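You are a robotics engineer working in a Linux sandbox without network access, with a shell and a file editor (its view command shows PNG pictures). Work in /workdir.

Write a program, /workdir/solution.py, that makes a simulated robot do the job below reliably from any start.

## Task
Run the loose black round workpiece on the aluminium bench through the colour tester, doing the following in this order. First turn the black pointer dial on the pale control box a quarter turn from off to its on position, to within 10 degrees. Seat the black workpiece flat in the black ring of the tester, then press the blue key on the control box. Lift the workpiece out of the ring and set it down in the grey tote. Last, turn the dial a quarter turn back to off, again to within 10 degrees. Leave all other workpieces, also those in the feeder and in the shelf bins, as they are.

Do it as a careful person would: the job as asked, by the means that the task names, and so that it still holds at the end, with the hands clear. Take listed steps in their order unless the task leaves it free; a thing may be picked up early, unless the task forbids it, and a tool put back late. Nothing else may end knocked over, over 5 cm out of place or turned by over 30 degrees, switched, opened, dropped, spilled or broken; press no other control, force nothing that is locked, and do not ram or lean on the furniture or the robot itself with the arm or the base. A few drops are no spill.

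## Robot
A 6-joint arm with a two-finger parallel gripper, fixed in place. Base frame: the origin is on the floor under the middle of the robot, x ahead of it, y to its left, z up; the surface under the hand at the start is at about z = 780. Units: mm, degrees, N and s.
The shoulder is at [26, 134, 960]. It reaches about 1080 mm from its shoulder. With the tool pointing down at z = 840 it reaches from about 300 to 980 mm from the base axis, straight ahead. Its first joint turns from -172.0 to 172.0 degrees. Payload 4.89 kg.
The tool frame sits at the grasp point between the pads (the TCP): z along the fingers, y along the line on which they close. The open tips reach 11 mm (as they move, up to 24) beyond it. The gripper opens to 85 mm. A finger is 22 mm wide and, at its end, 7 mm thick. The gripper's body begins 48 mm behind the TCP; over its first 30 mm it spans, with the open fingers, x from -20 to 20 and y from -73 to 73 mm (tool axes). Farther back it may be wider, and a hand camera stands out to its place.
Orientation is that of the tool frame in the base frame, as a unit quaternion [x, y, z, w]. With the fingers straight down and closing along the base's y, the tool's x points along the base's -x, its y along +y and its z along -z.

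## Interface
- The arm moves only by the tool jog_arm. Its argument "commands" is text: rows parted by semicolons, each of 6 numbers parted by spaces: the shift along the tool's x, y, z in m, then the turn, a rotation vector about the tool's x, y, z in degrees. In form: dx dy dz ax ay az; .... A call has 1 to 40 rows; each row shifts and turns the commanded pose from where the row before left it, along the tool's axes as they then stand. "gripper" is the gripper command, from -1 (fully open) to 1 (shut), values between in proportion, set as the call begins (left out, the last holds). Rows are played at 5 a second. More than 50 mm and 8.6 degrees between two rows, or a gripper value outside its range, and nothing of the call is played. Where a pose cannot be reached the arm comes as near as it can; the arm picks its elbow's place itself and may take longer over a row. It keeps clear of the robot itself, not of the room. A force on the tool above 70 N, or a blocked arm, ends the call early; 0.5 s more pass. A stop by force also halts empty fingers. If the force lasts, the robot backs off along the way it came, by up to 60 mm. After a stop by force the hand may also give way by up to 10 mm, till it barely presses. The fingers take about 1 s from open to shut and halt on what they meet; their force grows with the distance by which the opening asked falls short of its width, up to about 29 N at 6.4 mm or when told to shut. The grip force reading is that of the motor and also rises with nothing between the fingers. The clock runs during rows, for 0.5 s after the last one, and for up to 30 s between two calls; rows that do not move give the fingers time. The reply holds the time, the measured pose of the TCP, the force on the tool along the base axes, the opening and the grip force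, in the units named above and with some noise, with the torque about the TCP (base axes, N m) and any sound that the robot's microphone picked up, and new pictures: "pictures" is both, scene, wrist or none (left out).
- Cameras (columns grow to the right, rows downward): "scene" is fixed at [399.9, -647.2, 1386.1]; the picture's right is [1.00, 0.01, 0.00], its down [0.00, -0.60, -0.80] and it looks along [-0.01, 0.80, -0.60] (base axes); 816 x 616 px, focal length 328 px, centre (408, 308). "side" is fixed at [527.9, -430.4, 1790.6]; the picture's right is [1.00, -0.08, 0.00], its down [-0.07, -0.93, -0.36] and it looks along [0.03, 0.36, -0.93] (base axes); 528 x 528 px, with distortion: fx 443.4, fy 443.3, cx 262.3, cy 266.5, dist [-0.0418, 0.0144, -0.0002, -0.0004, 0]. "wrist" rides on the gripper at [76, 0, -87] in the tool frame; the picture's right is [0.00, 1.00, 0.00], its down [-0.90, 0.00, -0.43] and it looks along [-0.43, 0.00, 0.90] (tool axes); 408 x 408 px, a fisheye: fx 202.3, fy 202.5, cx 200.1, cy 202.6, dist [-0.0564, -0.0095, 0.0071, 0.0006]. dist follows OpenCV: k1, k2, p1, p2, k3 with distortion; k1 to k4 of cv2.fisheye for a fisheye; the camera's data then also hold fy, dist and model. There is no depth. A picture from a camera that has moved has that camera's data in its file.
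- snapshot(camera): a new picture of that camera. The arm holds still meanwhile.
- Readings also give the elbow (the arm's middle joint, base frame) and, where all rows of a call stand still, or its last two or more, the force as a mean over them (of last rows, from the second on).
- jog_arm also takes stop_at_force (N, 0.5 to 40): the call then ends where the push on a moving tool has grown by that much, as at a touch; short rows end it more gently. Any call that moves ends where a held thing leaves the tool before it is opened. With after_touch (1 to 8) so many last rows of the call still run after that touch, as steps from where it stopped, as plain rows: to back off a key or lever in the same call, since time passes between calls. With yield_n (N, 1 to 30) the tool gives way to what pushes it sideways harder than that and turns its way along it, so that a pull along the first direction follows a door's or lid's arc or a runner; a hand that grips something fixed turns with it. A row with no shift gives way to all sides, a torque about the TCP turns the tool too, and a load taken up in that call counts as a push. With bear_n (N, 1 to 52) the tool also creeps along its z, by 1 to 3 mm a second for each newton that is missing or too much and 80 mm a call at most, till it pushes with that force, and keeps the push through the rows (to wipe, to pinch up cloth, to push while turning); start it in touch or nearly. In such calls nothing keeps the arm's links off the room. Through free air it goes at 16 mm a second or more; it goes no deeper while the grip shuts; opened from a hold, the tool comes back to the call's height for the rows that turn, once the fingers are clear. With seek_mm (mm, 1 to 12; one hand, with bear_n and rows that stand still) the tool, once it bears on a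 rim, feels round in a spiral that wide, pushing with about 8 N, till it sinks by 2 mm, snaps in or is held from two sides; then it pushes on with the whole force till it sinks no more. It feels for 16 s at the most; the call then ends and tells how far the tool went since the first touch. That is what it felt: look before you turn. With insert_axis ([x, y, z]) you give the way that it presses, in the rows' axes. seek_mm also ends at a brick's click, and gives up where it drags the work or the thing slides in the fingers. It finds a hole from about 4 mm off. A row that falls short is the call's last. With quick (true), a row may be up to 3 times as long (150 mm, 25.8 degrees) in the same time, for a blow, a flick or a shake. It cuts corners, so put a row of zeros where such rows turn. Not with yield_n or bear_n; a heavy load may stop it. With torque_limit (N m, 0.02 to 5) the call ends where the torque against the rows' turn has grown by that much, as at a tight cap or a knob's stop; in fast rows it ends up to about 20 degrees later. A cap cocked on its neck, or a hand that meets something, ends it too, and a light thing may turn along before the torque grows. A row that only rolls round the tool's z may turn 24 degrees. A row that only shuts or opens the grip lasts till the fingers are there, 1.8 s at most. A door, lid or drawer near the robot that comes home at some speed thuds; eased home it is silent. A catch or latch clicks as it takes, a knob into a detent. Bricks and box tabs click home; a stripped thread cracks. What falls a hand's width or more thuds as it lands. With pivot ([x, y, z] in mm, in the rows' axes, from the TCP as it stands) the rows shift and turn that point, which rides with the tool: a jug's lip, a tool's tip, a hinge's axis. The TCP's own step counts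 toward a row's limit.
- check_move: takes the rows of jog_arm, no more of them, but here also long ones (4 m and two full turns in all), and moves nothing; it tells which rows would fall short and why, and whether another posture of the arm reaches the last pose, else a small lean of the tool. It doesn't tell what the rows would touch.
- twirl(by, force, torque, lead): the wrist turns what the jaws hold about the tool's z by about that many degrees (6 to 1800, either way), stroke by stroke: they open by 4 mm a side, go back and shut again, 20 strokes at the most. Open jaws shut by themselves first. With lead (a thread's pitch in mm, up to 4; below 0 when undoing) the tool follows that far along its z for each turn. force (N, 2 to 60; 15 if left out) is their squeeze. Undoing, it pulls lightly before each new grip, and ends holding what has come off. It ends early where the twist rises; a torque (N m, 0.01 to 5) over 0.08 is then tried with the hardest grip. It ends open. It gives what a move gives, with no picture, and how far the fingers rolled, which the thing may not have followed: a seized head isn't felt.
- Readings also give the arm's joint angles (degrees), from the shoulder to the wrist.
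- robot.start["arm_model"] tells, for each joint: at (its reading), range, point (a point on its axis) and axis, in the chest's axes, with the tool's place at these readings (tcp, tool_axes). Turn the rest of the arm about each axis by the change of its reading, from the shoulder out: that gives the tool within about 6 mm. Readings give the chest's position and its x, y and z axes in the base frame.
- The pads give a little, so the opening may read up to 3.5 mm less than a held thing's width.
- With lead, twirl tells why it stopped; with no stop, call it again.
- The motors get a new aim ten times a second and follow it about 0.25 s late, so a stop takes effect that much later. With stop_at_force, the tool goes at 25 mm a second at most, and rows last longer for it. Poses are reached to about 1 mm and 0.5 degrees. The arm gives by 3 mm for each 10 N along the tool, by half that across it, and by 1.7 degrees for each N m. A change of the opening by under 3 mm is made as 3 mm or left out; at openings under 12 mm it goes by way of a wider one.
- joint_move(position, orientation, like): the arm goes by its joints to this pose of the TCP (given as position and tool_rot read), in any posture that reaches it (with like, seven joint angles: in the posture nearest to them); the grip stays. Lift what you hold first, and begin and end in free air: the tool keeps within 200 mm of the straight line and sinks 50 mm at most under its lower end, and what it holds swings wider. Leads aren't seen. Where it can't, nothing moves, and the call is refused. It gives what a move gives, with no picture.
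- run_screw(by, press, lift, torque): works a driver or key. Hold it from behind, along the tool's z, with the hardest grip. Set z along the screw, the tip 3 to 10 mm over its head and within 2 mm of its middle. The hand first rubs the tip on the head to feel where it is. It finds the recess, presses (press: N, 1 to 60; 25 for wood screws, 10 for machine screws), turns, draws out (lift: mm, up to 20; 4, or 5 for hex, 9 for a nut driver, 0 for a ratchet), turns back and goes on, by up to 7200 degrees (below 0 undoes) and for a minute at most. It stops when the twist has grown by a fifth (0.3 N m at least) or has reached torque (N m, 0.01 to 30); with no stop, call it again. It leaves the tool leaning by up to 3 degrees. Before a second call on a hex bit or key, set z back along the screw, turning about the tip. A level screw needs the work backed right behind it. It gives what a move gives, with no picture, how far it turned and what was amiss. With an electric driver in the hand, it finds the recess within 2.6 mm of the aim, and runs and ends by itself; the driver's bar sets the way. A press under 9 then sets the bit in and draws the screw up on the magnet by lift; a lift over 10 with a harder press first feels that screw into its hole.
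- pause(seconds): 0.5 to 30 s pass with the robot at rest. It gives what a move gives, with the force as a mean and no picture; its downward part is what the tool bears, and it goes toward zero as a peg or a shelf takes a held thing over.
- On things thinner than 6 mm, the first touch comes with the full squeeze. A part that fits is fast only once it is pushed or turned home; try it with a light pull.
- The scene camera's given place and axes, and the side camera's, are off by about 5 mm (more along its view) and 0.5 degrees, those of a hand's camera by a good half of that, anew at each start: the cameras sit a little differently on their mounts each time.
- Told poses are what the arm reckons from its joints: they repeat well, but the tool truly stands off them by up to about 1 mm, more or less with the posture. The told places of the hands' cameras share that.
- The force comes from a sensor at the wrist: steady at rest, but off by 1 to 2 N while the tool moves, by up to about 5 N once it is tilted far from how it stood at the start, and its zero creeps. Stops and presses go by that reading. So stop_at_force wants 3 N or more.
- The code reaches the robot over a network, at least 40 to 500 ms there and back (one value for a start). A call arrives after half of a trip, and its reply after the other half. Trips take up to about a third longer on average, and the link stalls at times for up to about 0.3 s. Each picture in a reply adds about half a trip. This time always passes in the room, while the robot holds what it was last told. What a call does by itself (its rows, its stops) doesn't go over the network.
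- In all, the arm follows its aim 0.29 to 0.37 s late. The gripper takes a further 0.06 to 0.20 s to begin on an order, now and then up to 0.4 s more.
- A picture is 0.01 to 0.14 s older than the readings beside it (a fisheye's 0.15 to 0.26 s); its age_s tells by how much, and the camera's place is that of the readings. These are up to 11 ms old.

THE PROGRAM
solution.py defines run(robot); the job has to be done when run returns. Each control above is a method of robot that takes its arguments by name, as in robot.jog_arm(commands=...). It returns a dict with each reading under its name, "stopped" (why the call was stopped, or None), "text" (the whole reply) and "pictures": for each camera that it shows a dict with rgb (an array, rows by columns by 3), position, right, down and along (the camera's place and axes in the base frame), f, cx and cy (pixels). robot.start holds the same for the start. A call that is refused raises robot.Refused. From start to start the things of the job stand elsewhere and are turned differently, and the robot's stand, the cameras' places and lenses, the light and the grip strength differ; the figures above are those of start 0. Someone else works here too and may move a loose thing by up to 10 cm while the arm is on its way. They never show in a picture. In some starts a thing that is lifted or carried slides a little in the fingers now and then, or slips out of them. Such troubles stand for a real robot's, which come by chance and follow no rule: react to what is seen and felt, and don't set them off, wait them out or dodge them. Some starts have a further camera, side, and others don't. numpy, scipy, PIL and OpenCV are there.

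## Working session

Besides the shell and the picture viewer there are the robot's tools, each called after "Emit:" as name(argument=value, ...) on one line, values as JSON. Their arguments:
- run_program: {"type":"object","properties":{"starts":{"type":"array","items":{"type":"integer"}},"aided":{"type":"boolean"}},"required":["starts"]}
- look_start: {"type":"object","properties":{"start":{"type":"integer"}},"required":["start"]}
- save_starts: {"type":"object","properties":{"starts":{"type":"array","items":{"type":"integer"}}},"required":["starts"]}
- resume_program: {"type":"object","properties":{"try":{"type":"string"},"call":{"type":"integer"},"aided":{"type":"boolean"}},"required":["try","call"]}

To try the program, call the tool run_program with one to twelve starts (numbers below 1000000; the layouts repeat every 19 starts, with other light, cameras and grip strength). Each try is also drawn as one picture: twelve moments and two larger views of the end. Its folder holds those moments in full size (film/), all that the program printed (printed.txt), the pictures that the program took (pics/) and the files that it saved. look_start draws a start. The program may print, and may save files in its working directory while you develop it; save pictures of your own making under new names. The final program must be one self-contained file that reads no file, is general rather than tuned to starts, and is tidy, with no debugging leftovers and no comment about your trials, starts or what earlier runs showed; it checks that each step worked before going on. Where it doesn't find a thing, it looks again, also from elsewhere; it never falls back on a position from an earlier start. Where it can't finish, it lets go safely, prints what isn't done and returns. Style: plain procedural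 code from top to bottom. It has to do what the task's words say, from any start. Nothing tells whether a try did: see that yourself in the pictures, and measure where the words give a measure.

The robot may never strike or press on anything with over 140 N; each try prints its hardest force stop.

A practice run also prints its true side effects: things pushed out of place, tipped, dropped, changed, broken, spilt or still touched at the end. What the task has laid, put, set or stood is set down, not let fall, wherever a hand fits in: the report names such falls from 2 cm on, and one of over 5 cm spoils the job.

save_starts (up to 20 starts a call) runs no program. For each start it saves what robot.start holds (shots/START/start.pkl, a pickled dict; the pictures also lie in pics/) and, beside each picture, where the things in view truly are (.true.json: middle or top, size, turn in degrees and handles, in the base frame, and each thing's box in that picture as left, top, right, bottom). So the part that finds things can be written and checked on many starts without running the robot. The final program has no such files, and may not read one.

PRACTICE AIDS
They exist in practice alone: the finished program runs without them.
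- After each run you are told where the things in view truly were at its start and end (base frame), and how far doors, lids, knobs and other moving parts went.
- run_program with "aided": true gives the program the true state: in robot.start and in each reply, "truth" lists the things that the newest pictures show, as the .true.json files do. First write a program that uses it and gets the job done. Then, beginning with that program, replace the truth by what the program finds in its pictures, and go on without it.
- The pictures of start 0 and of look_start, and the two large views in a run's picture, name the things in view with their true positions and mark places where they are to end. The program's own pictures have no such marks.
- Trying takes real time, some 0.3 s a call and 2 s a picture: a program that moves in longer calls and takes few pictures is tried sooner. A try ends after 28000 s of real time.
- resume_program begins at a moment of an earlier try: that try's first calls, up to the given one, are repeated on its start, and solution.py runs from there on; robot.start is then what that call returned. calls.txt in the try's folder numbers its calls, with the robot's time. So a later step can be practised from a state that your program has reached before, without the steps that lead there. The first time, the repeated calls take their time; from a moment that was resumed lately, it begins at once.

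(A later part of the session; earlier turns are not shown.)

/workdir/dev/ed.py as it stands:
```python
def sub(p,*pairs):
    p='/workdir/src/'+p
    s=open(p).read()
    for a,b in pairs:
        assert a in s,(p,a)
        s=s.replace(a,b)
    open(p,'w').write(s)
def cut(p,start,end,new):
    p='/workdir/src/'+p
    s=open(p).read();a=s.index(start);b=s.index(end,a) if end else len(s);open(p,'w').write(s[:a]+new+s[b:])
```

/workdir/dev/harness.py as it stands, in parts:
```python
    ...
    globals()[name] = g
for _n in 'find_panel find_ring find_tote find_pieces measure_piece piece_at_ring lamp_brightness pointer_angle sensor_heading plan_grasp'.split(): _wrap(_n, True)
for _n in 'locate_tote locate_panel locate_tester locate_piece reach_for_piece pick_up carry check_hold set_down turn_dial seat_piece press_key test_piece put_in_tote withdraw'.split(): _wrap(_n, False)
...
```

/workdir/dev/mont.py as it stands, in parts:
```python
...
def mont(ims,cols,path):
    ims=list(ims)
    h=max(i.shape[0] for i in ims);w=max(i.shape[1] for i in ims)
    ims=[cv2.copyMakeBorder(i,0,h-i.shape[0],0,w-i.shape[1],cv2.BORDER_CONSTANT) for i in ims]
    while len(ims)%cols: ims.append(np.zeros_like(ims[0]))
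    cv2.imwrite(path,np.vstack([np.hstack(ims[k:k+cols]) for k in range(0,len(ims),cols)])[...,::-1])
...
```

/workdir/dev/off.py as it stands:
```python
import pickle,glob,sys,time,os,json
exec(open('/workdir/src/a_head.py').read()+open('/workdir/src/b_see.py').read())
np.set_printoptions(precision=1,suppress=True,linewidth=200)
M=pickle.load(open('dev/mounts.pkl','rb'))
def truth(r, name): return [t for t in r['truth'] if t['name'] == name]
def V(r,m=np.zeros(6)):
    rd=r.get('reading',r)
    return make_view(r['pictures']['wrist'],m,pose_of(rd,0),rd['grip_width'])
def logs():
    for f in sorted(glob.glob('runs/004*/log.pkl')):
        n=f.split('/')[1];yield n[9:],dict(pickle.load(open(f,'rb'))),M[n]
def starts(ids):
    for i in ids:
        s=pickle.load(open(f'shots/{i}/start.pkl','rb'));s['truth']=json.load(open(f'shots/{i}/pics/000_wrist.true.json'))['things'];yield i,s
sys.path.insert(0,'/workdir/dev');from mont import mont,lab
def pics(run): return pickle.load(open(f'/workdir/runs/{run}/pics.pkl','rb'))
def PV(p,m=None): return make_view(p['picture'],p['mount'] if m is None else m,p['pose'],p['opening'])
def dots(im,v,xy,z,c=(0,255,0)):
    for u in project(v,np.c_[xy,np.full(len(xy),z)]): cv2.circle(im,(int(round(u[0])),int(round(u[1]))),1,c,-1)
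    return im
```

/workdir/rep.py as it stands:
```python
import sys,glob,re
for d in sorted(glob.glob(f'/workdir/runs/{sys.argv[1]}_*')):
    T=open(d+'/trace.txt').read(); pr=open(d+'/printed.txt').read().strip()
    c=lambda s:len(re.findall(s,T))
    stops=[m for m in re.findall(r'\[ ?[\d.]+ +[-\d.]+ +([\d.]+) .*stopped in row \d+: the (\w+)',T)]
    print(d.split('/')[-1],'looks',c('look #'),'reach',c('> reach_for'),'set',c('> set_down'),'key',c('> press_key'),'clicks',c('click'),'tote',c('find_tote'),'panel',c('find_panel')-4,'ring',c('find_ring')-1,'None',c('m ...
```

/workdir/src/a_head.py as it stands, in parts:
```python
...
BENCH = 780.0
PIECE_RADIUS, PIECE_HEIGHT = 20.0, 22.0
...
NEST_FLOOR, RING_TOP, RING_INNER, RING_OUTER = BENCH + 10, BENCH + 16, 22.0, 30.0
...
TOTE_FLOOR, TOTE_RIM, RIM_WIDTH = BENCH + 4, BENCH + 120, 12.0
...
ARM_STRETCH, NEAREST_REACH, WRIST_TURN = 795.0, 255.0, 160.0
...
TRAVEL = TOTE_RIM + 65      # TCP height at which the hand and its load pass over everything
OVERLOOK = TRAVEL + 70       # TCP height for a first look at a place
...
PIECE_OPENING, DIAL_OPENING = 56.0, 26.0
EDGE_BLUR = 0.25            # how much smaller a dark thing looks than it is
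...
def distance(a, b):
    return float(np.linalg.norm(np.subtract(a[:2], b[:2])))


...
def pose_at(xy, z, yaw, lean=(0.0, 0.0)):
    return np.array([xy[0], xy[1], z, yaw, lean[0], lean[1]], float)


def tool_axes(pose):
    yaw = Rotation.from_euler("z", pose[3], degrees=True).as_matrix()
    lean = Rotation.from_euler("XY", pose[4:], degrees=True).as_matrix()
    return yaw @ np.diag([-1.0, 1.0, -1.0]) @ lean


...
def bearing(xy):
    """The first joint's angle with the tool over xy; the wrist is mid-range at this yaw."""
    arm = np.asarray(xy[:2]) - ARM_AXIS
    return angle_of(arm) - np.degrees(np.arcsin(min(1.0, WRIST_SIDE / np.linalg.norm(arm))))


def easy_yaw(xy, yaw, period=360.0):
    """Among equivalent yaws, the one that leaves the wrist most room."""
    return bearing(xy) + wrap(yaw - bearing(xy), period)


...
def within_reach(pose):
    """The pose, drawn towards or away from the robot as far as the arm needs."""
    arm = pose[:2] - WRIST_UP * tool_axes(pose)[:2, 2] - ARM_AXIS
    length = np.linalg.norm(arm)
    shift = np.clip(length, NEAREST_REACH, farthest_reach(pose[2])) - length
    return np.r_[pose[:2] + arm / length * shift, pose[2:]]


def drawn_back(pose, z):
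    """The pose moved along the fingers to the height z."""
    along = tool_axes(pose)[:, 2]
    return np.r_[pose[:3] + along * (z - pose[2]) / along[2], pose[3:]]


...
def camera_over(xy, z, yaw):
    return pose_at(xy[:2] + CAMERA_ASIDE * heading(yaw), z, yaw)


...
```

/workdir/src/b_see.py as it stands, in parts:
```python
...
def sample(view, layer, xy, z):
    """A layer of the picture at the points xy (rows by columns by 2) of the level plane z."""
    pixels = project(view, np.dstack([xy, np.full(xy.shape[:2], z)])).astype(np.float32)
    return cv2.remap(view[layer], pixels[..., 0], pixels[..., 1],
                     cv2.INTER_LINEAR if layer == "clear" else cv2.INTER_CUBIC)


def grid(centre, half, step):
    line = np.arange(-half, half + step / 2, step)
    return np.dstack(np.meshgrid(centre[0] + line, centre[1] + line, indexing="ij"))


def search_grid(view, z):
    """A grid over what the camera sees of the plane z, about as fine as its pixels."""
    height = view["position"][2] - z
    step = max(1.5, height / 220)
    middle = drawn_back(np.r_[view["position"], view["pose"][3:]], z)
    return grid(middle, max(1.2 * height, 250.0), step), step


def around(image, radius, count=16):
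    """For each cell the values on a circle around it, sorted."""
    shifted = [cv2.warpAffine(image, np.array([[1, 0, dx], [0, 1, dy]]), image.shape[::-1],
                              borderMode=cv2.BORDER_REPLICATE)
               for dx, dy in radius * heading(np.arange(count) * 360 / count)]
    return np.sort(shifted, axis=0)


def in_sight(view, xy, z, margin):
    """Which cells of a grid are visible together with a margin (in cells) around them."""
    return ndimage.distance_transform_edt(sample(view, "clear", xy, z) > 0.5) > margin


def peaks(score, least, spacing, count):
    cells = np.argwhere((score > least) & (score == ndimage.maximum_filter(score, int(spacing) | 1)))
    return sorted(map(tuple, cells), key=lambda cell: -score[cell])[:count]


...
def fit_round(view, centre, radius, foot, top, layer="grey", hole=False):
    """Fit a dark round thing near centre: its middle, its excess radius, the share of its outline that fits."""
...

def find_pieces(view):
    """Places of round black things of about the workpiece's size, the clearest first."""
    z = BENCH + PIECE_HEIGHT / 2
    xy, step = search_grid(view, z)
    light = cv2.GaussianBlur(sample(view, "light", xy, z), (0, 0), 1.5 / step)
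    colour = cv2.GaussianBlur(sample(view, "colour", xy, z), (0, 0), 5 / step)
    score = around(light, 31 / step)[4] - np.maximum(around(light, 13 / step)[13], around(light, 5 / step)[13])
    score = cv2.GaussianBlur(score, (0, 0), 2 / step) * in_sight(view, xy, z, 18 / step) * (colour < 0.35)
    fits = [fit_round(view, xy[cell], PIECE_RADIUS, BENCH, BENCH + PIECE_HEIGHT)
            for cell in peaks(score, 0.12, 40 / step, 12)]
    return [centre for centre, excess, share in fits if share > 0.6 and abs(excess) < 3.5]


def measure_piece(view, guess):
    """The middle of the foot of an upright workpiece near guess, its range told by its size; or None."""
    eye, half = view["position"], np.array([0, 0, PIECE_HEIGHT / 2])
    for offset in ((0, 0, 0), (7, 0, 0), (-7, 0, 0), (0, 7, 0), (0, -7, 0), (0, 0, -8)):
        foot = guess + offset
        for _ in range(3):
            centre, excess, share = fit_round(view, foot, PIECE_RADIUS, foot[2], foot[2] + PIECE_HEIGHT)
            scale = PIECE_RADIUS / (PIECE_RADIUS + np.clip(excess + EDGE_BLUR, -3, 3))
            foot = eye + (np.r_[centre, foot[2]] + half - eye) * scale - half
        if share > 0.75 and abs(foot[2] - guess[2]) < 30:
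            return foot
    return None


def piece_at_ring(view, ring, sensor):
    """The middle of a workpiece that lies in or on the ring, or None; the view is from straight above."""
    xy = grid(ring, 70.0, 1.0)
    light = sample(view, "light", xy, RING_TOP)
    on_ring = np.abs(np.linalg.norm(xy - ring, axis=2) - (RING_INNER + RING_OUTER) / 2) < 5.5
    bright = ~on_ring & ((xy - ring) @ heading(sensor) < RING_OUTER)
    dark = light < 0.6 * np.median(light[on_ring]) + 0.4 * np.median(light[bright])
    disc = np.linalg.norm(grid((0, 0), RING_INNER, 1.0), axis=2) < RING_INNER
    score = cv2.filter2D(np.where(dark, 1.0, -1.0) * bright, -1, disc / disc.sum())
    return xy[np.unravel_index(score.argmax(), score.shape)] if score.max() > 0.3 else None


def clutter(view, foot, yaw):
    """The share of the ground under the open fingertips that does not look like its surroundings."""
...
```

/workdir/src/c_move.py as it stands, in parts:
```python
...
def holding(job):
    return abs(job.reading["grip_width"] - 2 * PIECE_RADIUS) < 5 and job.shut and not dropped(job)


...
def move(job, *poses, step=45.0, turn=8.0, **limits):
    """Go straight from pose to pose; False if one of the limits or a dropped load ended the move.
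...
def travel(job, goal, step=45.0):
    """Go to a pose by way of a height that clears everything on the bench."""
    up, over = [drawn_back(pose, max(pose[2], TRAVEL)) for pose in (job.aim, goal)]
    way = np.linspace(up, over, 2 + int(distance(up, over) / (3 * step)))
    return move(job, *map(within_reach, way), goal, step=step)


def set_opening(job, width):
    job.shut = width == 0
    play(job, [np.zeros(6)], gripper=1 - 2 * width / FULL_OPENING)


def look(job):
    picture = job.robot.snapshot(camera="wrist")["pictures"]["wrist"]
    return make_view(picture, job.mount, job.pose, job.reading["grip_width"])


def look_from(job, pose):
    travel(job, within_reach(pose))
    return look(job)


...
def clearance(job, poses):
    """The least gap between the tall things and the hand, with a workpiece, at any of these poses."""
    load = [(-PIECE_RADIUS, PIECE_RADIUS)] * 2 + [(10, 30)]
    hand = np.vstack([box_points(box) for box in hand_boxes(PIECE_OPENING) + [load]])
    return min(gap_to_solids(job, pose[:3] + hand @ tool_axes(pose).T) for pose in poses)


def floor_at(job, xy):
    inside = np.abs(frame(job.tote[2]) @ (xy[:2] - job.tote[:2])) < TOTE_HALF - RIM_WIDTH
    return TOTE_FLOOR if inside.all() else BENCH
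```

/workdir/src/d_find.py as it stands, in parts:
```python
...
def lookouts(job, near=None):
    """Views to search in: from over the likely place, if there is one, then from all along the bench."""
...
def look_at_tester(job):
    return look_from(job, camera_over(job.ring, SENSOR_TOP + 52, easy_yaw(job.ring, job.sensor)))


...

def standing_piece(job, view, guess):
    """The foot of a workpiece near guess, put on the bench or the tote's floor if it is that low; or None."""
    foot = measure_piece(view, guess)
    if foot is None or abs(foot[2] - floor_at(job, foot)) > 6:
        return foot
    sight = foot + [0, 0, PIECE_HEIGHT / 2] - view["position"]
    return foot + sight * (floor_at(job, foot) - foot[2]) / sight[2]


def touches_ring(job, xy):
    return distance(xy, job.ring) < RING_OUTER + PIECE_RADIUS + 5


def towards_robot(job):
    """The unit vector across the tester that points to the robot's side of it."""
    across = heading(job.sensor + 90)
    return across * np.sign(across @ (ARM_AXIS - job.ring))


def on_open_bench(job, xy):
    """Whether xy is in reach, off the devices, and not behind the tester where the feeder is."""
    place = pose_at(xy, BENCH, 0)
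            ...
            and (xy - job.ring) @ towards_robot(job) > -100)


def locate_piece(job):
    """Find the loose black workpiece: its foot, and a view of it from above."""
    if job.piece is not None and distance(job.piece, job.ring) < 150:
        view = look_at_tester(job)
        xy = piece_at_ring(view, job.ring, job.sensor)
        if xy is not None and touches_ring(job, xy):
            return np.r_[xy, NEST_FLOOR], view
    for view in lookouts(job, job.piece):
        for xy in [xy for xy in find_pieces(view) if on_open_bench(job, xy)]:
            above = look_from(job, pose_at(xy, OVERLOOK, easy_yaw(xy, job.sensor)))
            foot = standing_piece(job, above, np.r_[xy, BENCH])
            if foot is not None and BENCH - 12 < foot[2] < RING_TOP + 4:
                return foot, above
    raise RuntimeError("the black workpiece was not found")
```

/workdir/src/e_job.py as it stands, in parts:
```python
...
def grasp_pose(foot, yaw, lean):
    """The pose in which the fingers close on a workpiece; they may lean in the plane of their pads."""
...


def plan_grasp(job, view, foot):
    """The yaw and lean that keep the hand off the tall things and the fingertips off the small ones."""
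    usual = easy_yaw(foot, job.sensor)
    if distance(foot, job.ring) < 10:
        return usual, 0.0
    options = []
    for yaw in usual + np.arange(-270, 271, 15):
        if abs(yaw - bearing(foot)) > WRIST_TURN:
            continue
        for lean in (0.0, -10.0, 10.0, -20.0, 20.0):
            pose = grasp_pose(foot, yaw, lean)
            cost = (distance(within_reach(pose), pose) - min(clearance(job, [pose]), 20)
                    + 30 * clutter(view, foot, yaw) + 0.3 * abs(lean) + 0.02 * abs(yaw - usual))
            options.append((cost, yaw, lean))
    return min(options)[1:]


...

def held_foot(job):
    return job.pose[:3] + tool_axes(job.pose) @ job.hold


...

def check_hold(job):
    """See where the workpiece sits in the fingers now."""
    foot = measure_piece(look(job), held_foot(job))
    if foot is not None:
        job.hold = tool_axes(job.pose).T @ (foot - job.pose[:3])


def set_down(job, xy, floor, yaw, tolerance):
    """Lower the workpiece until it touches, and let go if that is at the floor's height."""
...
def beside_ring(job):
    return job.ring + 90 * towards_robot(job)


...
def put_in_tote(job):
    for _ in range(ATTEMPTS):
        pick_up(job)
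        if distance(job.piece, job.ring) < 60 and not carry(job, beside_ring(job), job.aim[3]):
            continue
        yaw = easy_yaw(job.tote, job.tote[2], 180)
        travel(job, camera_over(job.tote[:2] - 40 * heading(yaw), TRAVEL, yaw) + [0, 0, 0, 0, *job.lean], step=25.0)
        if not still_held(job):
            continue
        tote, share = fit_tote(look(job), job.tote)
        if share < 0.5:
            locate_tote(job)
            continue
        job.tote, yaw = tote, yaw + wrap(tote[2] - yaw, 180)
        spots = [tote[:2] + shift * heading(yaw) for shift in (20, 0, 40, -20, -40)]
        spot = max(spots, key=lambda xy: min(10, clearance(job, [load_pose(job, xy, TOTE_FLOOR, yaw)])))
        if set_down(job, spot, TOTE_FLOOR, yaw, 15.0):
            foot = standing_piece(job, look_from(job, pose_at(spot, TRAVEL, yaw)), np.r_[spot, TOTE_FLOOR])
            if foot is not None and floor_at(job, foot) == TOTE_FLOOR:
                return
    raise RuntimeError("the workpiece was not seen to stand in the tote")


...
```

Emit:
run_program(starts=[2,7,9,15], aided=true)

```text
start 2: the program ran to its end; ended at 289 s after 136 calls; force stops 0; side effects: piece black was dropped, not set down; round workpiece was let fall 15 cm into its place; picture: runs/007_start2/film.png
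truly, at the start (base frame, mm): main switch middle [822.0, -268.0, 845.0], turned to 0.0 degrees (shut 0.0, open 90.0); round workpiece middle [562.0, -36.0, 791.0], turned 153.0 degrees; tester nest top [825.0, -60.0, 790.0], turned -90.0 degrees; TEST key middle [820.0, -366.0, 837.0], slid to -0.0 (shut 0.0, open 2.0); crate top [380.0, -352.0, 784.0], turned -92.0 degrees; grey tote middle [380.0, -352.0, 840.0], turned -92.0 degrees; marker cap middle [625.0, -319.0, 789.0], turned -93.0 degrees
truly, at the end (base frame, mm): main switch middle [822.0, -268.0, 845.0], turned to 0.0 degrees (shut 0.0, open 90.0); round workpiece middle [614.0, -174.0, 800.0], turned 120.0 degrees; tester nest top [825.0, -60.0, 790.0], turned -90.0 degrees; TEST key middle [820.0, -366.0, 837.0], slid to -0.0 (shut 0.0, open 2.0); crate top [380.0, -352.0, 784.0], turned -92.0 degrees; pen test card middle [678.0, -121.0, 780.0], turned -87.0 degrees; marker cap middle [625.0, -281.0, 789.0], turned -87.0 degrees; red ink marker middle [678.0, -278.0, 787.0], turned -87.0 degrees; marker cap middle [625.0, -319.0, 789.0], turned -93.0 degrees; blue ink marker middle [678.0, -322.0, 787.0], turned -93.0 degrees; round workpiece middle [500.0, -41.0, 791.0], turned -90.0 degrees; FEED key middle [820.0, -325.0, 837.0], slid to -0.0 (shut 0.0, open 2.0); marker cap middle [652.0, 60.0, 787.0], turned -83.0 degrees; sponge middle [670.0, -410.0, 796.0]; emergency stop button middle [825.0, -418.0, 859.0], slid to 0.0 (shut 0.0, open 6.0); grey tote middle [380.0, -352.0, 840.0], turned -92.0 degrees
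truly, parts that move: main switch turns from 0 (shut) to 90 (open) degrees: 0 at the start, 0 to 0 on the way, 0 at the end; TEST key slides from 0 (shut) to 2 (open) mm: -0 at the start, -0 to -0 on the way, -0 at the end; FEED key slides from 0 (shut) to 2 (open) mm: -0 at the start, -0 to -0 on the way, -0 at the end; emergency stop button slides from 0 (shut) to 6 (open) mm: 0 at the start, 0 to 0 on the way, 0 at the end; feeder pusher slides from 0 (shut) to 75 (open) mm: 0 at the start, 0 to 0 on the way, 0 at the end; top bench drawer unit drawer slides from 0 (shut) to 455 (open) mm: 0 at the start, 0 to 0 on the way, 0 at the end; clip handle turns from -1 (shut) to 23 (open) degrees: -1.1 at the start, -1.1 to -1.1 on the way, -1.1 at the end; clip handle turns from -1 (shut) to 23 (open) degrees: -1.1 at the start, -1.1 to -1.1 on the way, -1.1 at the end
Stopped: the black workpiece was not found. Not done: seat the workpiece, press the blue key, set the workpiece in the tote, turn the dial off.

start 7: the program ran to its end; ended at 161 s after 78 calls; force stops 0; side effects: none; picture: runs/007_start7/film.png
truly, at the start (base frame, mm): main switch middle [772.0, -268.0, 845.0], turned to 0.0 degrees (shut 0.0, open 90.0); round workpiece middle [512.0, 297.0, 791.0], turned -111.0 degrees; tester nest top [775.0, -60.0, 790.0], turned -90.0 degrees; TEST key middle [770.0, -366.0, 837.0], slid to -0.0 (shut 0.0, open 2.0); crate top [342.0, -129.0, 784.0], turned 80.0 degrees; grey tote middle [342.0, -129.0, 840.0], turned 80.0 degrees; pen test card middle [628.0, -120.0, 780.0], turned -88.0 degrees; marker cap middle [575.0, -281.0, 789.0], turned -87.0 degrees; marker cap middle [602.0, 60.0, 787.0], turned -83.0 degrees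; red ink marker middle [628.0, -278.0, 787.0], turned -87.0 degrees; marker cap middle [575.0, -319.0, 789.0], turned -93.0 degrees
truly, at the end (base frame, mm): main switch middle [772.0, -268.0, 845.0], turned to 0.0 degrees (shut 0.0, open 90.0); round workpiece middle [512.0, 297.0, 791.0], turned -111.0 degrees; tester nest top [775.0, -60.0, 790.0], turned -90.0 degrees; TEST key middle [770.0, -366.0, 837.0], slid to -0.0 (shut 0.0, open 2.0); crate top [342.0, -129.0, 784.0], turned 80.0 degrees; round workpiece middle [450.0, 217.0, 791.0], turned -90.0 degrees; clip handle middle [592.0, 616.0, 924.0], turned to -1.1 degrees (shut -1.0, open 23.0); marker cap middle [602.0, 60.0, 787.0], turned -83.0 degrees; binder clip middle [582.0, 616.0, 915.0], turned -90.0 degrees
truly, parts that move: main switch turns from 0 (shut) to 90 (open) degrees: 0 at the start, 0 to 0 on the way, 0 at the end; TEST key slides from 0 (shut) to 2 (open) mm: -0 at the start, -0 to -0 on the way, -0 at the end; FEED key slides from 0 (shut) to 2 (open) mm: -0 at the start, -0 to -0 on the way, -0 at the end; emergency stop button slides from 0 (shut) to 6 (open) mm: 0 at the start, 0 to 0 on the way, 0 at the end; feeder pusher slides from 0 (shut) to 75 (open) mm: 0 at the start, 0 to 0 on the way, 0 at the end; clip handle turns from -1 (shut) to 23 (open) degrees: -1.1 at the start, -1.1 to -1.1 on the way, -1.1 at the end
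Stopped: the workpiece could not be gripped. Not done: seat the workpiece, press the blue key, set the workpiece in the tote, turn the dial off.

start 9: the program ran to its end; ended at 244 s after 127 calls; force stops 0; side effects: round workpiece was let fall 4 cm into its place; picture: runs/007_start9/film.png
truly, at the start (base frame, mm): main switch middle [822.0, -268.0, 845.0], turned to 0.0 degrees (shut 0.0, open 90.0); round workpiece middle [427.0, 156.0, 791.0], turned 136.0 degrees; tester nest top [825.0, -60.0, 790.0], turned -90.0 degrees; TEST key middle [820.0, -366.0, 837.0], slid to -0.0 (shut 0.0, open 2.0); crate top [441.0, -279.0, 784.0], turned 107.0 degrees; grey tote middle [441.0, -279.0, 840.0], turned 107.0 degrees; marker cap middle [625.0, -281.0, 789.0], turned -87.0 degrees; marker cap middle [625.0, -319.0, 789.0], turned -93.0 degrees
truly, at the end (base frame, mm): main switch middle [822.0, -268.0, 845.0], turned to 0.0 degrees (shut 0.0, open 90.0); round workpiece middle [749.0, -61.0, 792.0], turned 119.0 degrees; tester nest top [825.0, -60.0, 790.0], turned -90.0 degrees; TEST key middle [820.0, -366.0, 837.0], slid to -0.0 (shut 0.0, open 2.0); crate top [441.0, -279.0, 784.0], turned 107.0 degrees; pen test card middle [678.0, -120.0, 780.0], turned -88.0 degrees; marker cap middle [652.0, 60.0, 787.0], turned -83.0 degrees; round workpiece middle [980.0, -160.0, 856.0], turned -10.0 degrees; round workpiece middle [980.0, -160.0, 834.0], turned -50.0 degrees; red ink marker middle [678.0, -278.0, 787.0], turned -87.0 degrees; FEED key middle [820.0, -325.0, 837.0], slid to -0.0 (shut 0.0, open 2.0); marker cap middle [625.0, -281.0, 789.0], turned -87.0 degrees; blue ink marker middle [678.0, -322.0,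 787.0], turned -93.0 degrees; feeder pusher middle [980.0, -237.0, 812.0], slid to 0.0 (shut 0.0, open 75.0); round workpiece middle [500.0, 60.0, 791.0], turned -90.0 degrees; marker cap middle [625.0, -319.0, 789.0], turned -93.0 degrees
truly, parts that move: main switch turns from 0 (shut) to 90 (open) degrees: 0 at the start, 0 to 0 on the way, 0 at the end; TEST key slides from 0 (shut) to 2 (open) mm: -0 at the start, -0 to -0 on the way, -0 at the end; FEED key slides from 0 (shut) to 2 (open) mm: -0 at the start, -0 to -0 on the way, -0 at the end; emergency stop button slides from 0 (shut) to 6 (open) mm: 0 at the start, 0 to 0 on the way, 0 at the end; feeder pusher slides from 0 (shut) to 75 (open) mm: 0 at the start, 0 to 0 on the way, 0 at the end; top bench drawer unit drawer slides from 0 (shut) to 455 (open) mm: 0 at the start, 0 to 0 on the way, 0 at the end
Stopped: the workpiece could not be gripped. Not done: seat the workpiece, press the blue key, set the workpiece in the tote, turn the dial off.

start 15: the program ran to its end; ended at 503 s after 241 calls; force stops 0; side effects: none; picture: runs/007_start15/film.png
truly, at the start (base frame, mm): main switch middle [772.0, -268.0, 845.0], turned to 0.0 degrees (shut 0.0, open 90.0); round workpiece middle [344.0, 179.0, 791.0], turned 71.0 degrees; tester nest top [775.0, -60.0, 790.0], turned -90.0 degrees; TEST key middle [770.0, -366.0, 837.0], slid to -0.0 (shut 0.0, open 2.0); crate top [367.0, -312.0, 784.0], turned -6.0 degrees; marker cap middle [602.0, 60.0, 787.0], turned -83.0 degrees; round workpiece middle [450.0, 184.0, 791.0], turned -90.0 degrees; pen test card middle [628.0, -120.0, 780.0], turned -88.0 degrees
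truly, at the end (base frame, mm): main switch middle [772.0, -268.0, 845.0], turned to 0.0 degrees (shut 0.0, open 90.0); round workpiece middle [719.0, -46.0, 797.0], turned 40.0 degrees; tester nest top [775.0, -60.0, 790.0], turned -90.0 degrees; TEST key middle [770.0, -366.0, 837.0], slid to -0.0 (shut 0.0, open 2.0); crate top [367.0, -312.0, 784.0], turned -6.0 degrees; grey tote middle [367.0, -312.0, 840.0], turned -6.0 degrees; marker cap middle [575.0, -319.0, 789.0], turned -93.0 degrees; marker cap middle [575.0, -281.0, 789.0], turned -87.0 degrees; sponge middle [620.0, -410.0, 796.0]; blue ink marker middle [628.0, -322.0, 787.0], turned -93.0 degrees; red ink marker middle [628.0, -278.0, 787.0], turned -87.0 degrees
truly, parts that move: main switch turns from 0 (shut) to 90 (open) degrees: 0 at the start, 0 to 0 on the way, 0 at the end; TEST key slides from 0 (shut) to 2 (open) mm: -0 at the start, -0 to -0 on the way, -0 at the end; FEED key slides from 0 (shut) to 2 (open) mm: -0 at the start, -0 to -0 on the way, -0 at the end; emergency stop button slides from 0 (shut) to 6 (open) mm: 0 at the start, 0 to 0 on the way, 0 at the end; feeder pusher slides from 0 (shut) to 75 (open) mm: 0 at the start, 0 to 0 on the way, 0 at the end; clip handle turns from -1 (shut) to 23 (open) degrees: -1.1 at the start, -1.1 to -1.1 on the way, -1.1 at the end
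Stopped: the black workpiece was not found. Not done: seat the workpiece, press the blue key, set the workpiece in the tote, turn the dial off.
```

```bash
cd /workdir && for d in runs/007_*; do echo == $d; cat $d/printed.txt; grep -E 'DROPPED|< locate_piece|< reach_for|plan_grasp|left the' $d/trace.txt | sed 's/^ *//; s/view#[0-9]*//' | grep -v '< locate_piece' | cut -c1-100| awk '/plan_grasp/{printf "   %s", $0; next}{print}' ; done
```

```text
== runs/007_start15
Stopped: the black workpiece was not found. Not done: seat the workpiece, press the blue key, set the workpiece in the tote, turn the dial off.
   plan_grasp  [341.8 182.  780. ] = (-92.00,0.00) [0.4s]< reach_for_piece [342.4 179.1 780. ]
DROPPED at [755.1 -57.5 847.8] true [([691.0, -56.0, 792.0], 0)]
   plan_grasp  [689.5 -56.  771.9] = (-92.00,0.00) [0.4s]< reach_for_piece [689.7 -57.  780. ]
DROPPED at [ 506.7 -198.1  964.6] true [([576.0, -150.0, 792.0], 0)]
   plan_grasp  [ 574.9 -150.2  769.7] = (-167.00,0.00) [0.4s]< reach_for_piece [ 573.8 -149.9  780. ]
DROPPED at [773.9 -58.2 846.2] true [([654.0, -54.0, 792.0], 180)]
   plan_grasp  [653.4 -54.8 768. ] = (-92.00,0.00) [0.2s]< reach_for_piece [653.3 -55.3 780. ]
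DROPPED at [ 585.3 -134.5  965.1] true [([653.0, -81.0, 792.0], 180)]
   plan_grasp  [651.5 -81.6 768.1] = (-77.00,0.00) [0.4s]< reach_for_piece [652.2 -81.6 780. ]
DROPPED at [773.8 -58.9 847.6] true [([719.0, -46.0, 797.0], 163)]
   plan_grasp  [718.4 -43.  789.4] = (-47.00,0.00) [0.4s]== runs/007_start2
Stopped: the black workpiece was not found. Not done: seat the workpiece, press the blue key, set the workpiece in the tote, turn the dial off.
   plan_grasp  [561.6 -36.  771.7] = (-92.00,0.00) [0.4s]< reach_for_piece [561.9 -36.1 780. ]
DROPPED at [807.1 -58.3 848.3] true [([742.0, -56.0, 792.0], 0)]
   plan_grasp  [742.1 -56.4 771.3] = (-62.00,0.00) [0.5s]< reach_for_piece [742.5 -56.2 780. ]
DROPPED at [ 561.4 -200.8  965. ] true [([642.0, -104.0, 792.0], 0)]
   plan_grasp  [ 642.1 -104.6  769.1] = (-122.00,0.00) [0.4s]< reach_for_piece [ 641.9 -103.5  780. ]
DROPPED at [821.2 -58.3 847.7] true [([743.0, -56.0, 792.0], 0)]
   plan_grasp  [743.4 -56.5 770.2] = (-62.00,0.00) [0.3s]< reach_for_piece [743.7 -56.2 780. ]
DROPPED at [ 483.7 -263.9  964.1] true [([614.0, -174.0, 800.0], 90)]
== runs/007_start7
Stopped: the workpiece could not be gripped. Not done: seat the workpiece, press the blue key, set the workpiece in the tote, turn the dial off.
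   plan_grasp  [512.1 294.1 770.3] = (-18.00,0.00) [0.5s]   plan_grasp  [512.  294.2 770.8] = (-18.00,0.00) [0.5s]   plan_grasp  [511.6 294.2 769. ] = (-18.00,0.00) [0.4s]   plan_grasp  [511.7 293.9 769.6] = (-18.00,0.00) [0.5s]   plan_grasp  [511.6 294.3 770.5] = (-18.00,0.00) [0.5s]   plan_grasp  [511.7 294.2 770.2] = (-18.00,0.00) [0.4s]== runs/007_start9
Stopped: the workpiece could not be gripped. Not done: seat the workpiece, press the blue key, set the workpiece in the tote, turn the dial off.
   plan_grasp  [427.7 157.2 780. ] = (-91.00,0.00) [0.4s]   plan_grasp  [344.9 104.  780. ] = (-91.00,0.00) [0.4s]< reach_for_piece [344.5 103.2 780. ]
DROPPED at [826.2 -58.8 847.5] true [([749.0, -61.0, 792.0], 0)]
   plan_grasp  [749.6 -59.8 780. ] = (-31.00,0.00) [0.3s]   plan_grasp  [749.7 -60.1 780. ] = (-31.00,0.00) [0.5s]   plan_grasp  [749.6 -60.3 780. ] = (-46.00,0.00) [0.4s]   plan_grasp  [749.7 -60.  780. ] = (-46.00,0.00) [0.4s]   plan_grasp  [749.5 -60.2 780. ] = (-46.00,0.00) [0.4s]   plan_grasp  [749.6 -60.1 780. ] = (-46.00,0.00) [0.4s]
```

```bash
cd /workdir && for s in 7 9; do echo == $s; grep -A7 plan_grasp runs/007_start$s/trace.txt | tail -8 | cut -c1-160; done; echo; grep -A5 plan_grasp runs/007_start15/trace.txt | tail -6 | cut -c1-160; cat > dev/t6.py <<'E'
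exec(open('dev/off.py').read())
ims=[]
for run,sel in (('007_start7',lambda P:[-2,-1]),('007_start9',lambda P:[-3,-2,-1]),('007_start15',None),('007_start2',None)):
    P=pics(run)
    if sel is None:
        k=[i for i,p in enumerate(P) if any(t['name']=='round workpiece' and t.get('tilt') in (163,90) for t in p['truth'])][0]
        idx=range(k,k+4) if run.endswith('15') else range(k,k+3)
    else: idx=[len(P)+i for i in sel(P)]
    ims+=[lab(P[i]['picture']['rgb'],f'{run[4:]} {i}') for i in idx]
mont(ims,4,'v/m.png')
E
python3 dev/t6.py
```

```text
== 7
    plan_grasp view#28 [511.7 294.2 770.2] = (-18.00,0.00) [0.4s]
    c75 t152 [511.7 294.7 964.5 -18.1   0.    0.1] w 56.5 F [0.0, -0.3, 0.7]  
    c76 t158 [511.6 295.  845.1 -18.1   0.1   0.1] w 56.5 F [-0.4, -0.4, 0.4]  
    look #29 true piece [512.0, 297.0, 791.0] 0
    measure_piece view#29 [511.7 294.2 770.2] = None [0.1s]
> withdraw 
  c78 t161 [ 511.1  293.9 1034.8  -18.1    0.     0.1] w 56.5 F [-0.3, -0.5, 0.2]  
JOB {'mount': array([ 0.7, -0.3, -1.6,  0.1, -0. ,  0. ]), 'piece': array([511.7, 294.2, 770.2]), 'shut': False, 'pose': array([ 511.1,  293.9, 1034.8,  -18.1, 
== 9
    plan_grasp view#45 [749.6 -60.1 780. ] = (-46.00,0.00) [0.4s]
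    c121 t232 [749.7 -59.9 964.7 -46.3   0.1  -0. ] w 56.0 F [-0.9, 0.9, -0.3]  
    c122 t238 [749.9 -59.7 855.1 -45.9   0.1  -0. ] w 56.0 F [-0.5, 0.7, -0.2]  
    look #46 true piece [749.0, -61.0, 792.0] 0
    measure_piece view#46 [749.6 -60.1 780. ] = [749.6 -60.2 780.3] [0.0s]
    c124 t241 [750.4 -59.7 810.4 -45.9   0.1  -0. ] w 56.0 F [-0.4, 1.0, -0.3]  
    look #47 true piece [749.0, -61.0, 792.0] 0
    measure_piece view#47 [749.6 -60.3 780. ] = None [0.1s]

    plan_grasp view#64 [718.4 -43.  789.4] = (-47.00,0.00) [0.4s]
    c175 t364 [718.2 -43.7 964.9 -47.    0.2  -0.1] w 56.2 F [0.0, 0.1, 0.4]  
    c176 t369 [718.4 -43.6 865.2 -47.    0.2  -0.1] w 56.2 F [-0.4, 0.0, 0.3]  
    look #65 true piece [719.0, -46.0, 797.0] 163
    measure_piece view#65 [718.4 -43.  789.4] = None [0.1s]
  c178 t371 [718.2 -43.3 870.7 -47.    0.2  -0.1] w 56.2 F [-0.3, -0.5, -0.4]  
```

View /workdir/v/m.png

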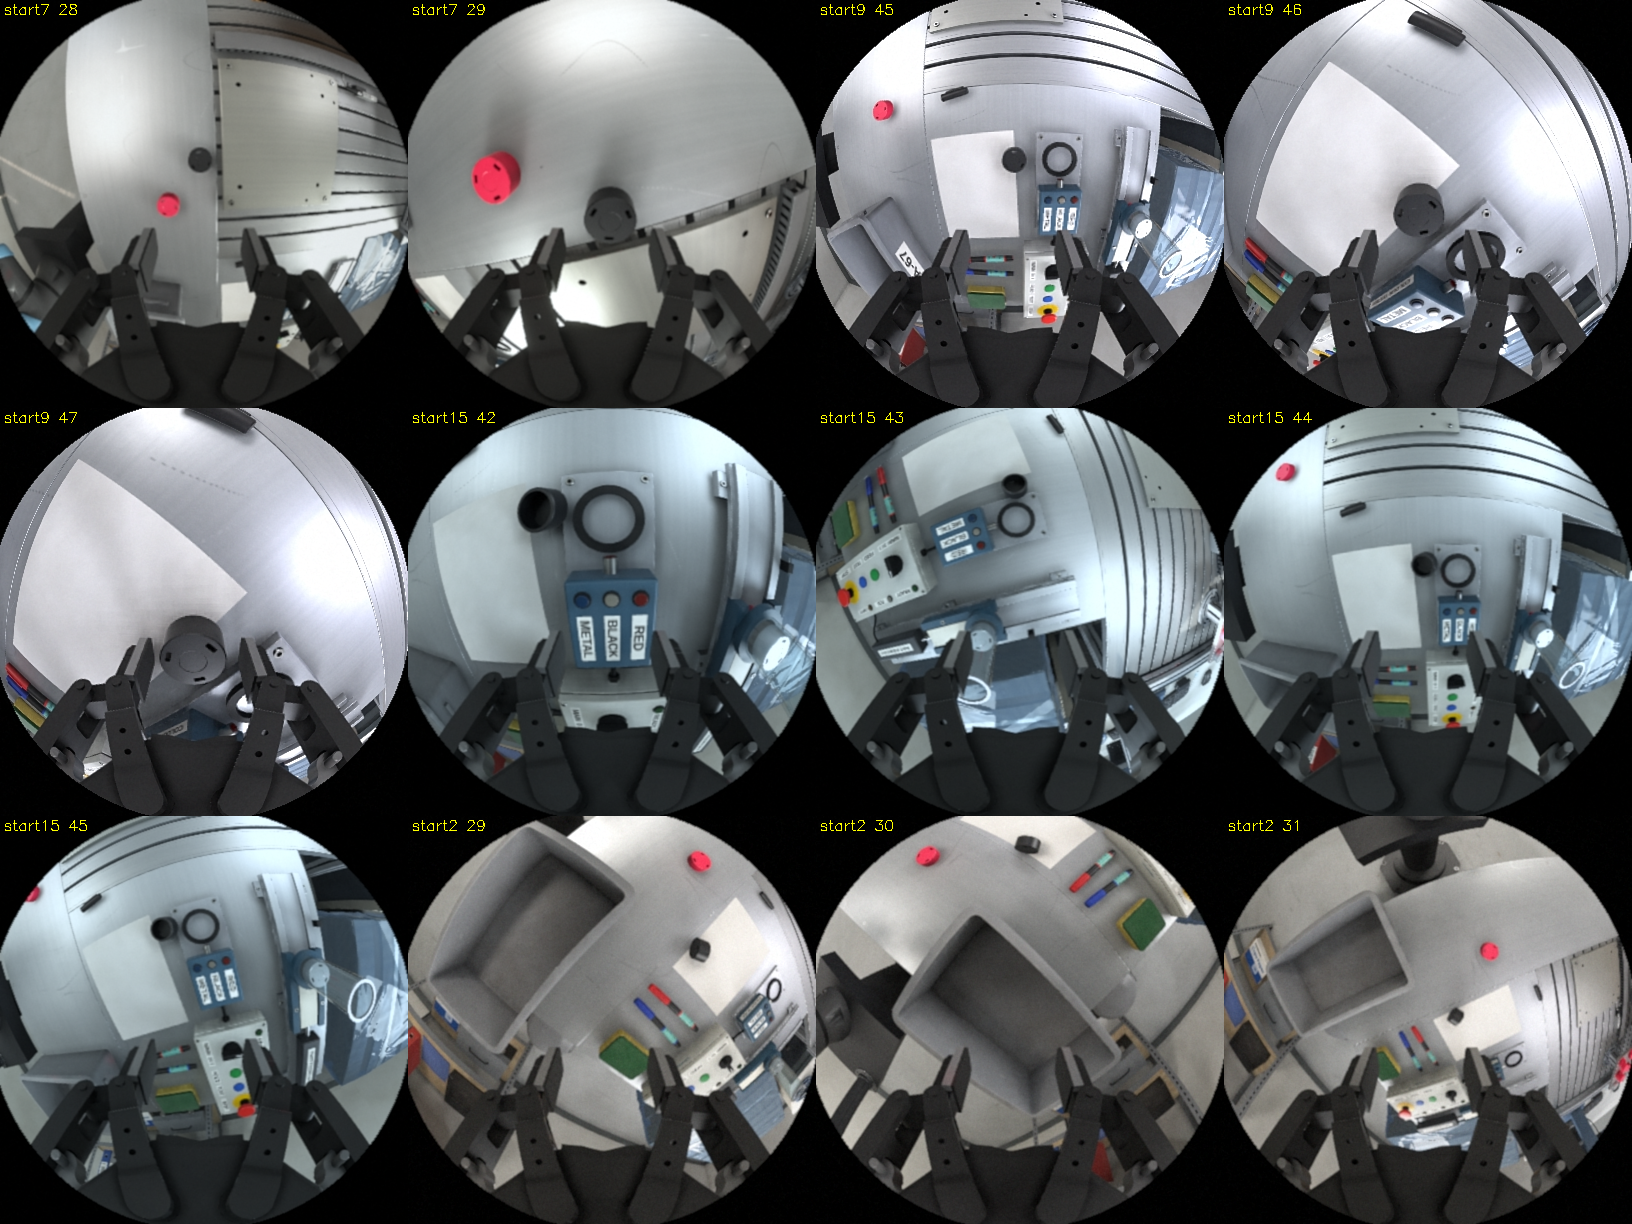

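```bash
cd /workdir && python3 - <<'E'
exec(open('/workdir/dev/ed.py').read())
cut('b_see.py','def find_pieces','def piece_at_ring','''def find_pieces(view):
    """Places of black things of about the workpiece's size, the clearest first."""
    z = BENCH + PIECE_HEIGHT / 2
    xy, step = search_grid(view, z)
    light = cv2.GaussianBlur(sample(view, "light", xy, z), (0, 0), 1.5 / step)
    colour = cv2.GaussianBlur(sample(view, "colour", xy, z), (0, 0), 5 / step)
    score = around(light, 31 / step)[4] - np.maximum(around(light, 11 / step)[13], around(light, 5 / step)[13])
    score = cv2.GaussianBlur(score, (0, 0), 2 / step) * in_sight(view, xy, z, 18 / step) * (colour < 0.35)
    found = []
    for cell in peaks(score, 0.12, 40 / step, 16):
        centre, excess, share = fit_round(view, xy[cell], PIECE_RADIUS, BENCH, BENCH + PIECE_HEIGHT)
        if share > 0.4 and abs(excess) < 6:
            found.append((share + min(score[cell], 0.5) - abs(excess) / 10, centre))
    return [centre for _, centre in sorted(found, key=lambda entry: -entry[0])]


def is_dark(view, xy, z, half):
    """Whether a square patch is darker all over than what lies round it."""
    inside, outside = [sample(view, "light", grid(xy, size, size / 15), z) for size in (half, 45.0)]
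    return np.percentile(outside, 70) - np.percentile(inside, 90) > 0.15


def flat_piece(view, xy, floor):
    """From straight above, the middle of a workpiece that stands on a flat face near xy; or None."""
    centre, excess, share = fit_round(view, xy, PIECE_RADIUS, floor, floor + PIECE_HEIGHT)
    fits = share > 0.6 and -2 < excess < 2.5 and is_dark(view, centre, floor + PIECE_HEIGHT, 11.0)
    return centre if fits else None


def piece_on_edge(view, xy, floor):
    """From straight above, the middle of a workpiece on its edge and the heading of its axis; or None."""
    patch = grid(xy, 45.0, 1.0)
    light = sample(view, "light", patch, floor + 1.4 * PIECE_RADIUS)
    dark = light < (np.median(light[38:-38, 38:-38]) + np.median(light)) / 2
    blobs, _ = ndimage.label(ndimage.binary_opening(ndimage.binary_fill_holes(dark), np.ones((9, 9))))
    cells = patch[blobs == np.bincount(blobs[38:-38, 38:-38].ravel()).argmax()]
    middle, sides, angle = cv2.minAreaRect(cells.astype(np.float32))
    fits = abs(max(sides) - 2 * PIECE_RADIUS) < 5 and abs(min(sides) - PIECE_HEIGHT) < 5
    return (np.array(middle), angle + 90 * (sides[0] > sides[1])) if fits else None


def measure_piece(view, guess):
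    """From close by, the foot of an upright workpiece near guess, its range told by its size; or None."""
    eye, half = view["position"], np.array([0, 0, PIECE_HEIGHT / 2])
    for offset in ((0, 0, 0), (0, 0, -8), (7, 0, 0), (-7, 0, 0), (0, 7, 0), (0, -7, 0)):
        foot = guess + offset
        for _ in range(3):
            centre, excess, share = fit_round(view, foot, PIECE_RADIUS, foot[2], foot[2] + PIECE_HEIGHT)
            scale = PIECE_RADIUS / (PIECE_RADIUS + np.clip(excess + EDGE_BLUR, -3, 3))
            foot = eye + (np.r_[centre, foot[2]] + half - eye) * scale - half
        if share > 0.8 and np.linalg.norm(foot - guess) < 18:
            return foot
    return None


''')
cut('d_find.py','def standing_piece','def touches_ring','')
cut('d_find.py','def locate_piece',None,'''def inspect_place(job, xy):
    """Look straight down on xy. If the workpiece is there: its foot, its axis if on edge, and the view."""
    view, floor = look_from(job, camera_over(xy, OVERLOOK, bearing(xy))), floor_at(job, xy)
    centre = flat_piece(view, xy, floor)
    found = (centre, None) if centre is not None else piece_on_edge(view, xy, floor)
    return found and (np.r_[found[0], floor], found[1], view)


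def locate_piece(job):
    """Find the loose black workpiece; the answer is that of inspect_place."""
    if job.piece is not None and distance(job.piece, job.ring) < 100:
        view = look_at_tester(job)
        xy = piece_at_ring(view, job.ring, job.sensor)
        if xy is not None and touches_ring(job, xy):
            return np.r_[xy, NEST_FLOOR], None, view
    ruled_out = [job.ring]
    for view in lookouts(job, job.piece):
        for xy in [xy for xy in find_pieces(view) if on_open_bench(job, xy)][:3]:
            if min(distance(xy, place) for place in ruled_out) < 8:
                continue
            found = inspect_place(job, xy)
            if found:
                return found
            ruled_out.append(xy)
    raise RuntimeError("the black workpiece was not found")


''')
cut('e_job.py','def plan_grasp','def held_foot','''def plan_grasp(job, view, foot, edge, liked):
    """The grasp near a liked yaw that keeps the hand off the tall things and the fingertips off the small."""
    if distance(foot, job.ring) < 10:
        return grasp_pose(foot, easy_yaw(foot, job.sensor), 0.0)
    yaws = liked + np.arange(0, 360, 15) if edge is None else edge + np.array([0, 180])
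    options = []
    for yaw, lean in itertools.product(easy_yaw(foot, yaws), (0.0, -10.0, 10.0, -20.0, 20.0)):
        pose = grasp_pose(foot, yaw, lean)
        strain = distance(within_reach(pose), pose) + 10 * max(0, abs(yaw - bearing(foot)) - WRIST_TURN)
        options.append((strain - min(clearance(job, [pose]), 20) + 30 * clutter(view, foot, yaw)
                        + 0.3 * abs(lean) + 0.03 * abs(yaw - liked), pose))
    return min(options, key=lambda option: option[0])[1]


def reach_round(job, grasp, foot):
    """Feel the way down to the grasp, and tell whether the workpiece is seen between the fingers."""
    travel(job, within_reach(drawn_back(grasp, TRAVEL)))
    if not move(job, grasp, step=4.0, stop_at_force=6):
        if job.pose[2] > grasp[2] + 12:
            return False
        move(job, drawn_back(job.aim, job.aim[2] + 3))
    return is_dark(look(job), foot, foot[2] + PIECE_HEIGHT / 2, 12.0)


def pick_up(job):
    """Grip the workpiece, unless it is in the hand already."""
    if holding(job):
        return
    for turn in (0, 0, 0, 60, -60, 90):
        if job.aim[2] < BENCH + 90:
            move(job, drawn_back(job.aim, BENCH + 90))
        set_opening(job, PIECE_OPENING)
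        job.piece, edge, view = locate_piece(job)
        grasp = plan_grasp(job, view, job.piece, edge, easy_yaw(job.piece, job.sensor + turn))
        if not reach_round(job, grasp, job.piece):
            continue
        set_opening(job, 0)
        if holding(job):
            job.hold = tool_axes(job.pose).T @ (job.piece - job.pose[:3]) * [1, 0, 1]
            job.lean, job.on_edge = grasp[4:], edge is not None
            return
        set_opening(job, PIECE_OPENING)
    raise RuntimeError("the workpiece could not be gripped")


''')
sub('e_job.py',("return job.ring + 90 * towards_robot(job)","return job.ring + 130 * towards_robot(job)"),
("""        check_hold(job)
        if set_down(job, job.ring""","""        if job.on_edge:
            job.lean = np.array([0, min(job.lean[1] + 45, 50)])     # so that it tips flat when let go
            set_down(job, spot, BENCH, yaw, 15.0)
            continue
        check_hold(job)
        if set_down(job, job.ring"""),
("""            foot = standing_piece(job, look_from(job, pose_at(spot, TRAVEL, yaw)), np.r_[spot, TOTE_FLOOR])
            if foot is not None and floor_at(job, foot) == TOTE_FLOOR:
                return
""","""            foot = (inspect_place(job, spot) or locate_piece(job))[0]
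            if foot[2] == TOTE_FLOOR:
                return
"""))
sub('c_move.py',("2 * PIECE_RADIUS) < 5 and","2 * PIECE_RADIUS) < 3.5 and"))
sub('../dev/harness.py',("measure_piece piece_at_ring","measure_piece flat_piece piece_on_edge is_dark piece_at_ring"),("reach_for_piece","reach_round"))
sub('../rep.py',("> reach_for","> reach_round"),("""re.findall(r'plan_grasp.*= \\(([-\\d]+).*,([-\\d]+)',T)""","""[' '.join(x.split()[3::2]) for x in re.findall(r'plan_grasp.*= \\[(.*?)\\]',T)]"""))
E
cat > dev/t5.py <<'E'
exec(open('dev/off.py').read())
for d in sorted(glob.glob('runs/00[567]_*')):
    P=pics(d[5:]);m=P[-1]['mount'];o=[];ranks=[]
    for i,p in enumerate(P):
        b=[t for t in p['truth'] if t['name']=='round workpiece']
        if p['pose'][2]<830 and p['opening']>50 and b:
            dk=is_dark(PV(p,m),p['pose'][:2],791,12.); near=distance(b[0]['centre'],p['pose'])
            if dk!=(near<8): o.append(f'{i}:dark={dk} d={near:.0f}')
        if p['pose'][2]<1000: continue
        v=PV(p,m); C=find_pieces(v); r='-'
        for k,xy in enumerate(C):
            if b and distance(xy,b[0]['centre'])<20: r=str(k); continue
            if distance(xy,v['position'])<200:
                if flat_piece(v,xy,780.) is not None: o.append(f'{i}:flat{xy.round()}')
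                elif piece_on_edge(v,xy,780.): o.append(f'{i}:edge{xy.round()}')
        ranks.append(r+'/'+str(len(C)))
    print(d[5:],' '.join(ranks[:22]),'|',*o)
E
python3 dev/t5.py
```

```text
005_start4 0/9 4/13 0/7 0/7 0/7 -/3 0/4 -/4 0/4 0/4 0/9 2/12 0/10 0/9 0/8 0/11 | 1:flat[ 388. -513.] 6:flat[222. 146.] 12:flat[ 426. -255.] 18:flat[ 438. -264.] 23:flat[ 425. -256.]
006_start0 0/10 0/9 0/6 -/9 0/8 | 5:flat[ 486. -160.]
006_start1 0/8 0/9 -/6 0/8 0/6 0/10 |
006_start13 0/10 0/9 -/7 0/9 0/6 0/9 | 0:flat[ 355. -326.] 0:flat[ 285. -166.] 5:flat[ 367. -304.] 9:flat[ 355. -325.]
006_start14 0/6 0/7 -/5 0/7 0/5 0/7 | 6:flat[389. -49.] 6:flat[ 317. -339.]
006_start16 0/11 0/9 0/12 0/10 0/8 | 5:flat[ 505. -121.] 8:flat[ 505. -122.] 12:flat[ 507. -121.]
006_start3 0/10 0/10 5/8 0/8 0/7 0/10 |
006_start5 0/8 0/9 0/5 0/9 0/7 0/9 |
006_start6 0/7 0/7 -/5 0/7 0/4 0/8 | 5:flat[ 424. -305.]
007_start15 0/7 0/5 -/3 0/6 -/6 0/7 0/2 0/6 0/3 0/3 0/6 0/5 0/3 0/5 0/5 0/8 0/4 -/2 0/4 0/4 0/4 0/2 | 10:flat[ 507. -230.] 39:edge[604.  62.] 46:edge[606.  63.] 51:edge[606.  63.] 68:edge[606.  62.] 76:flat[591.  69.] 77:edge[607.  62.]
007_start2 0/7 0/6 0/5 0/9 0/10 0/7 0/4 0/8 0/5 0/4 0/4 0/6 0/4 0/3 0/4 -/7 1/7 0/5 3/7 2/7 -/1 2/5 | 0:flat[ 473. -260.] 16:flat[ 828. -229.] 21:edge[655.  60.] 31:flat[246. -94.]
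007_start7 0/7 0/6 -/5 0/7 0/3 0/6 0/1 0/2 0/1 0/2 0/1 0/4 0/1 0/3 0/1 0/2 0/1 |
007_start9 0/11 0/11 -/5 0/9 0/7 0/10 0/3 0/3 0/5 0/5 0/4 0/3 0/3 0/3 0/3 0/3 0/3 0/3 0/4 0/3 0/3 | 5:flat[ 486. -138.] 9:flat[ 490. -137.] 10:flat[ 270. -231.] 20:edge[660.  61.] 25:edge[658.  62.] 35:edge[659.  61.] 39:flat[ 833. -216.] 45:edge[650.  59.]
```

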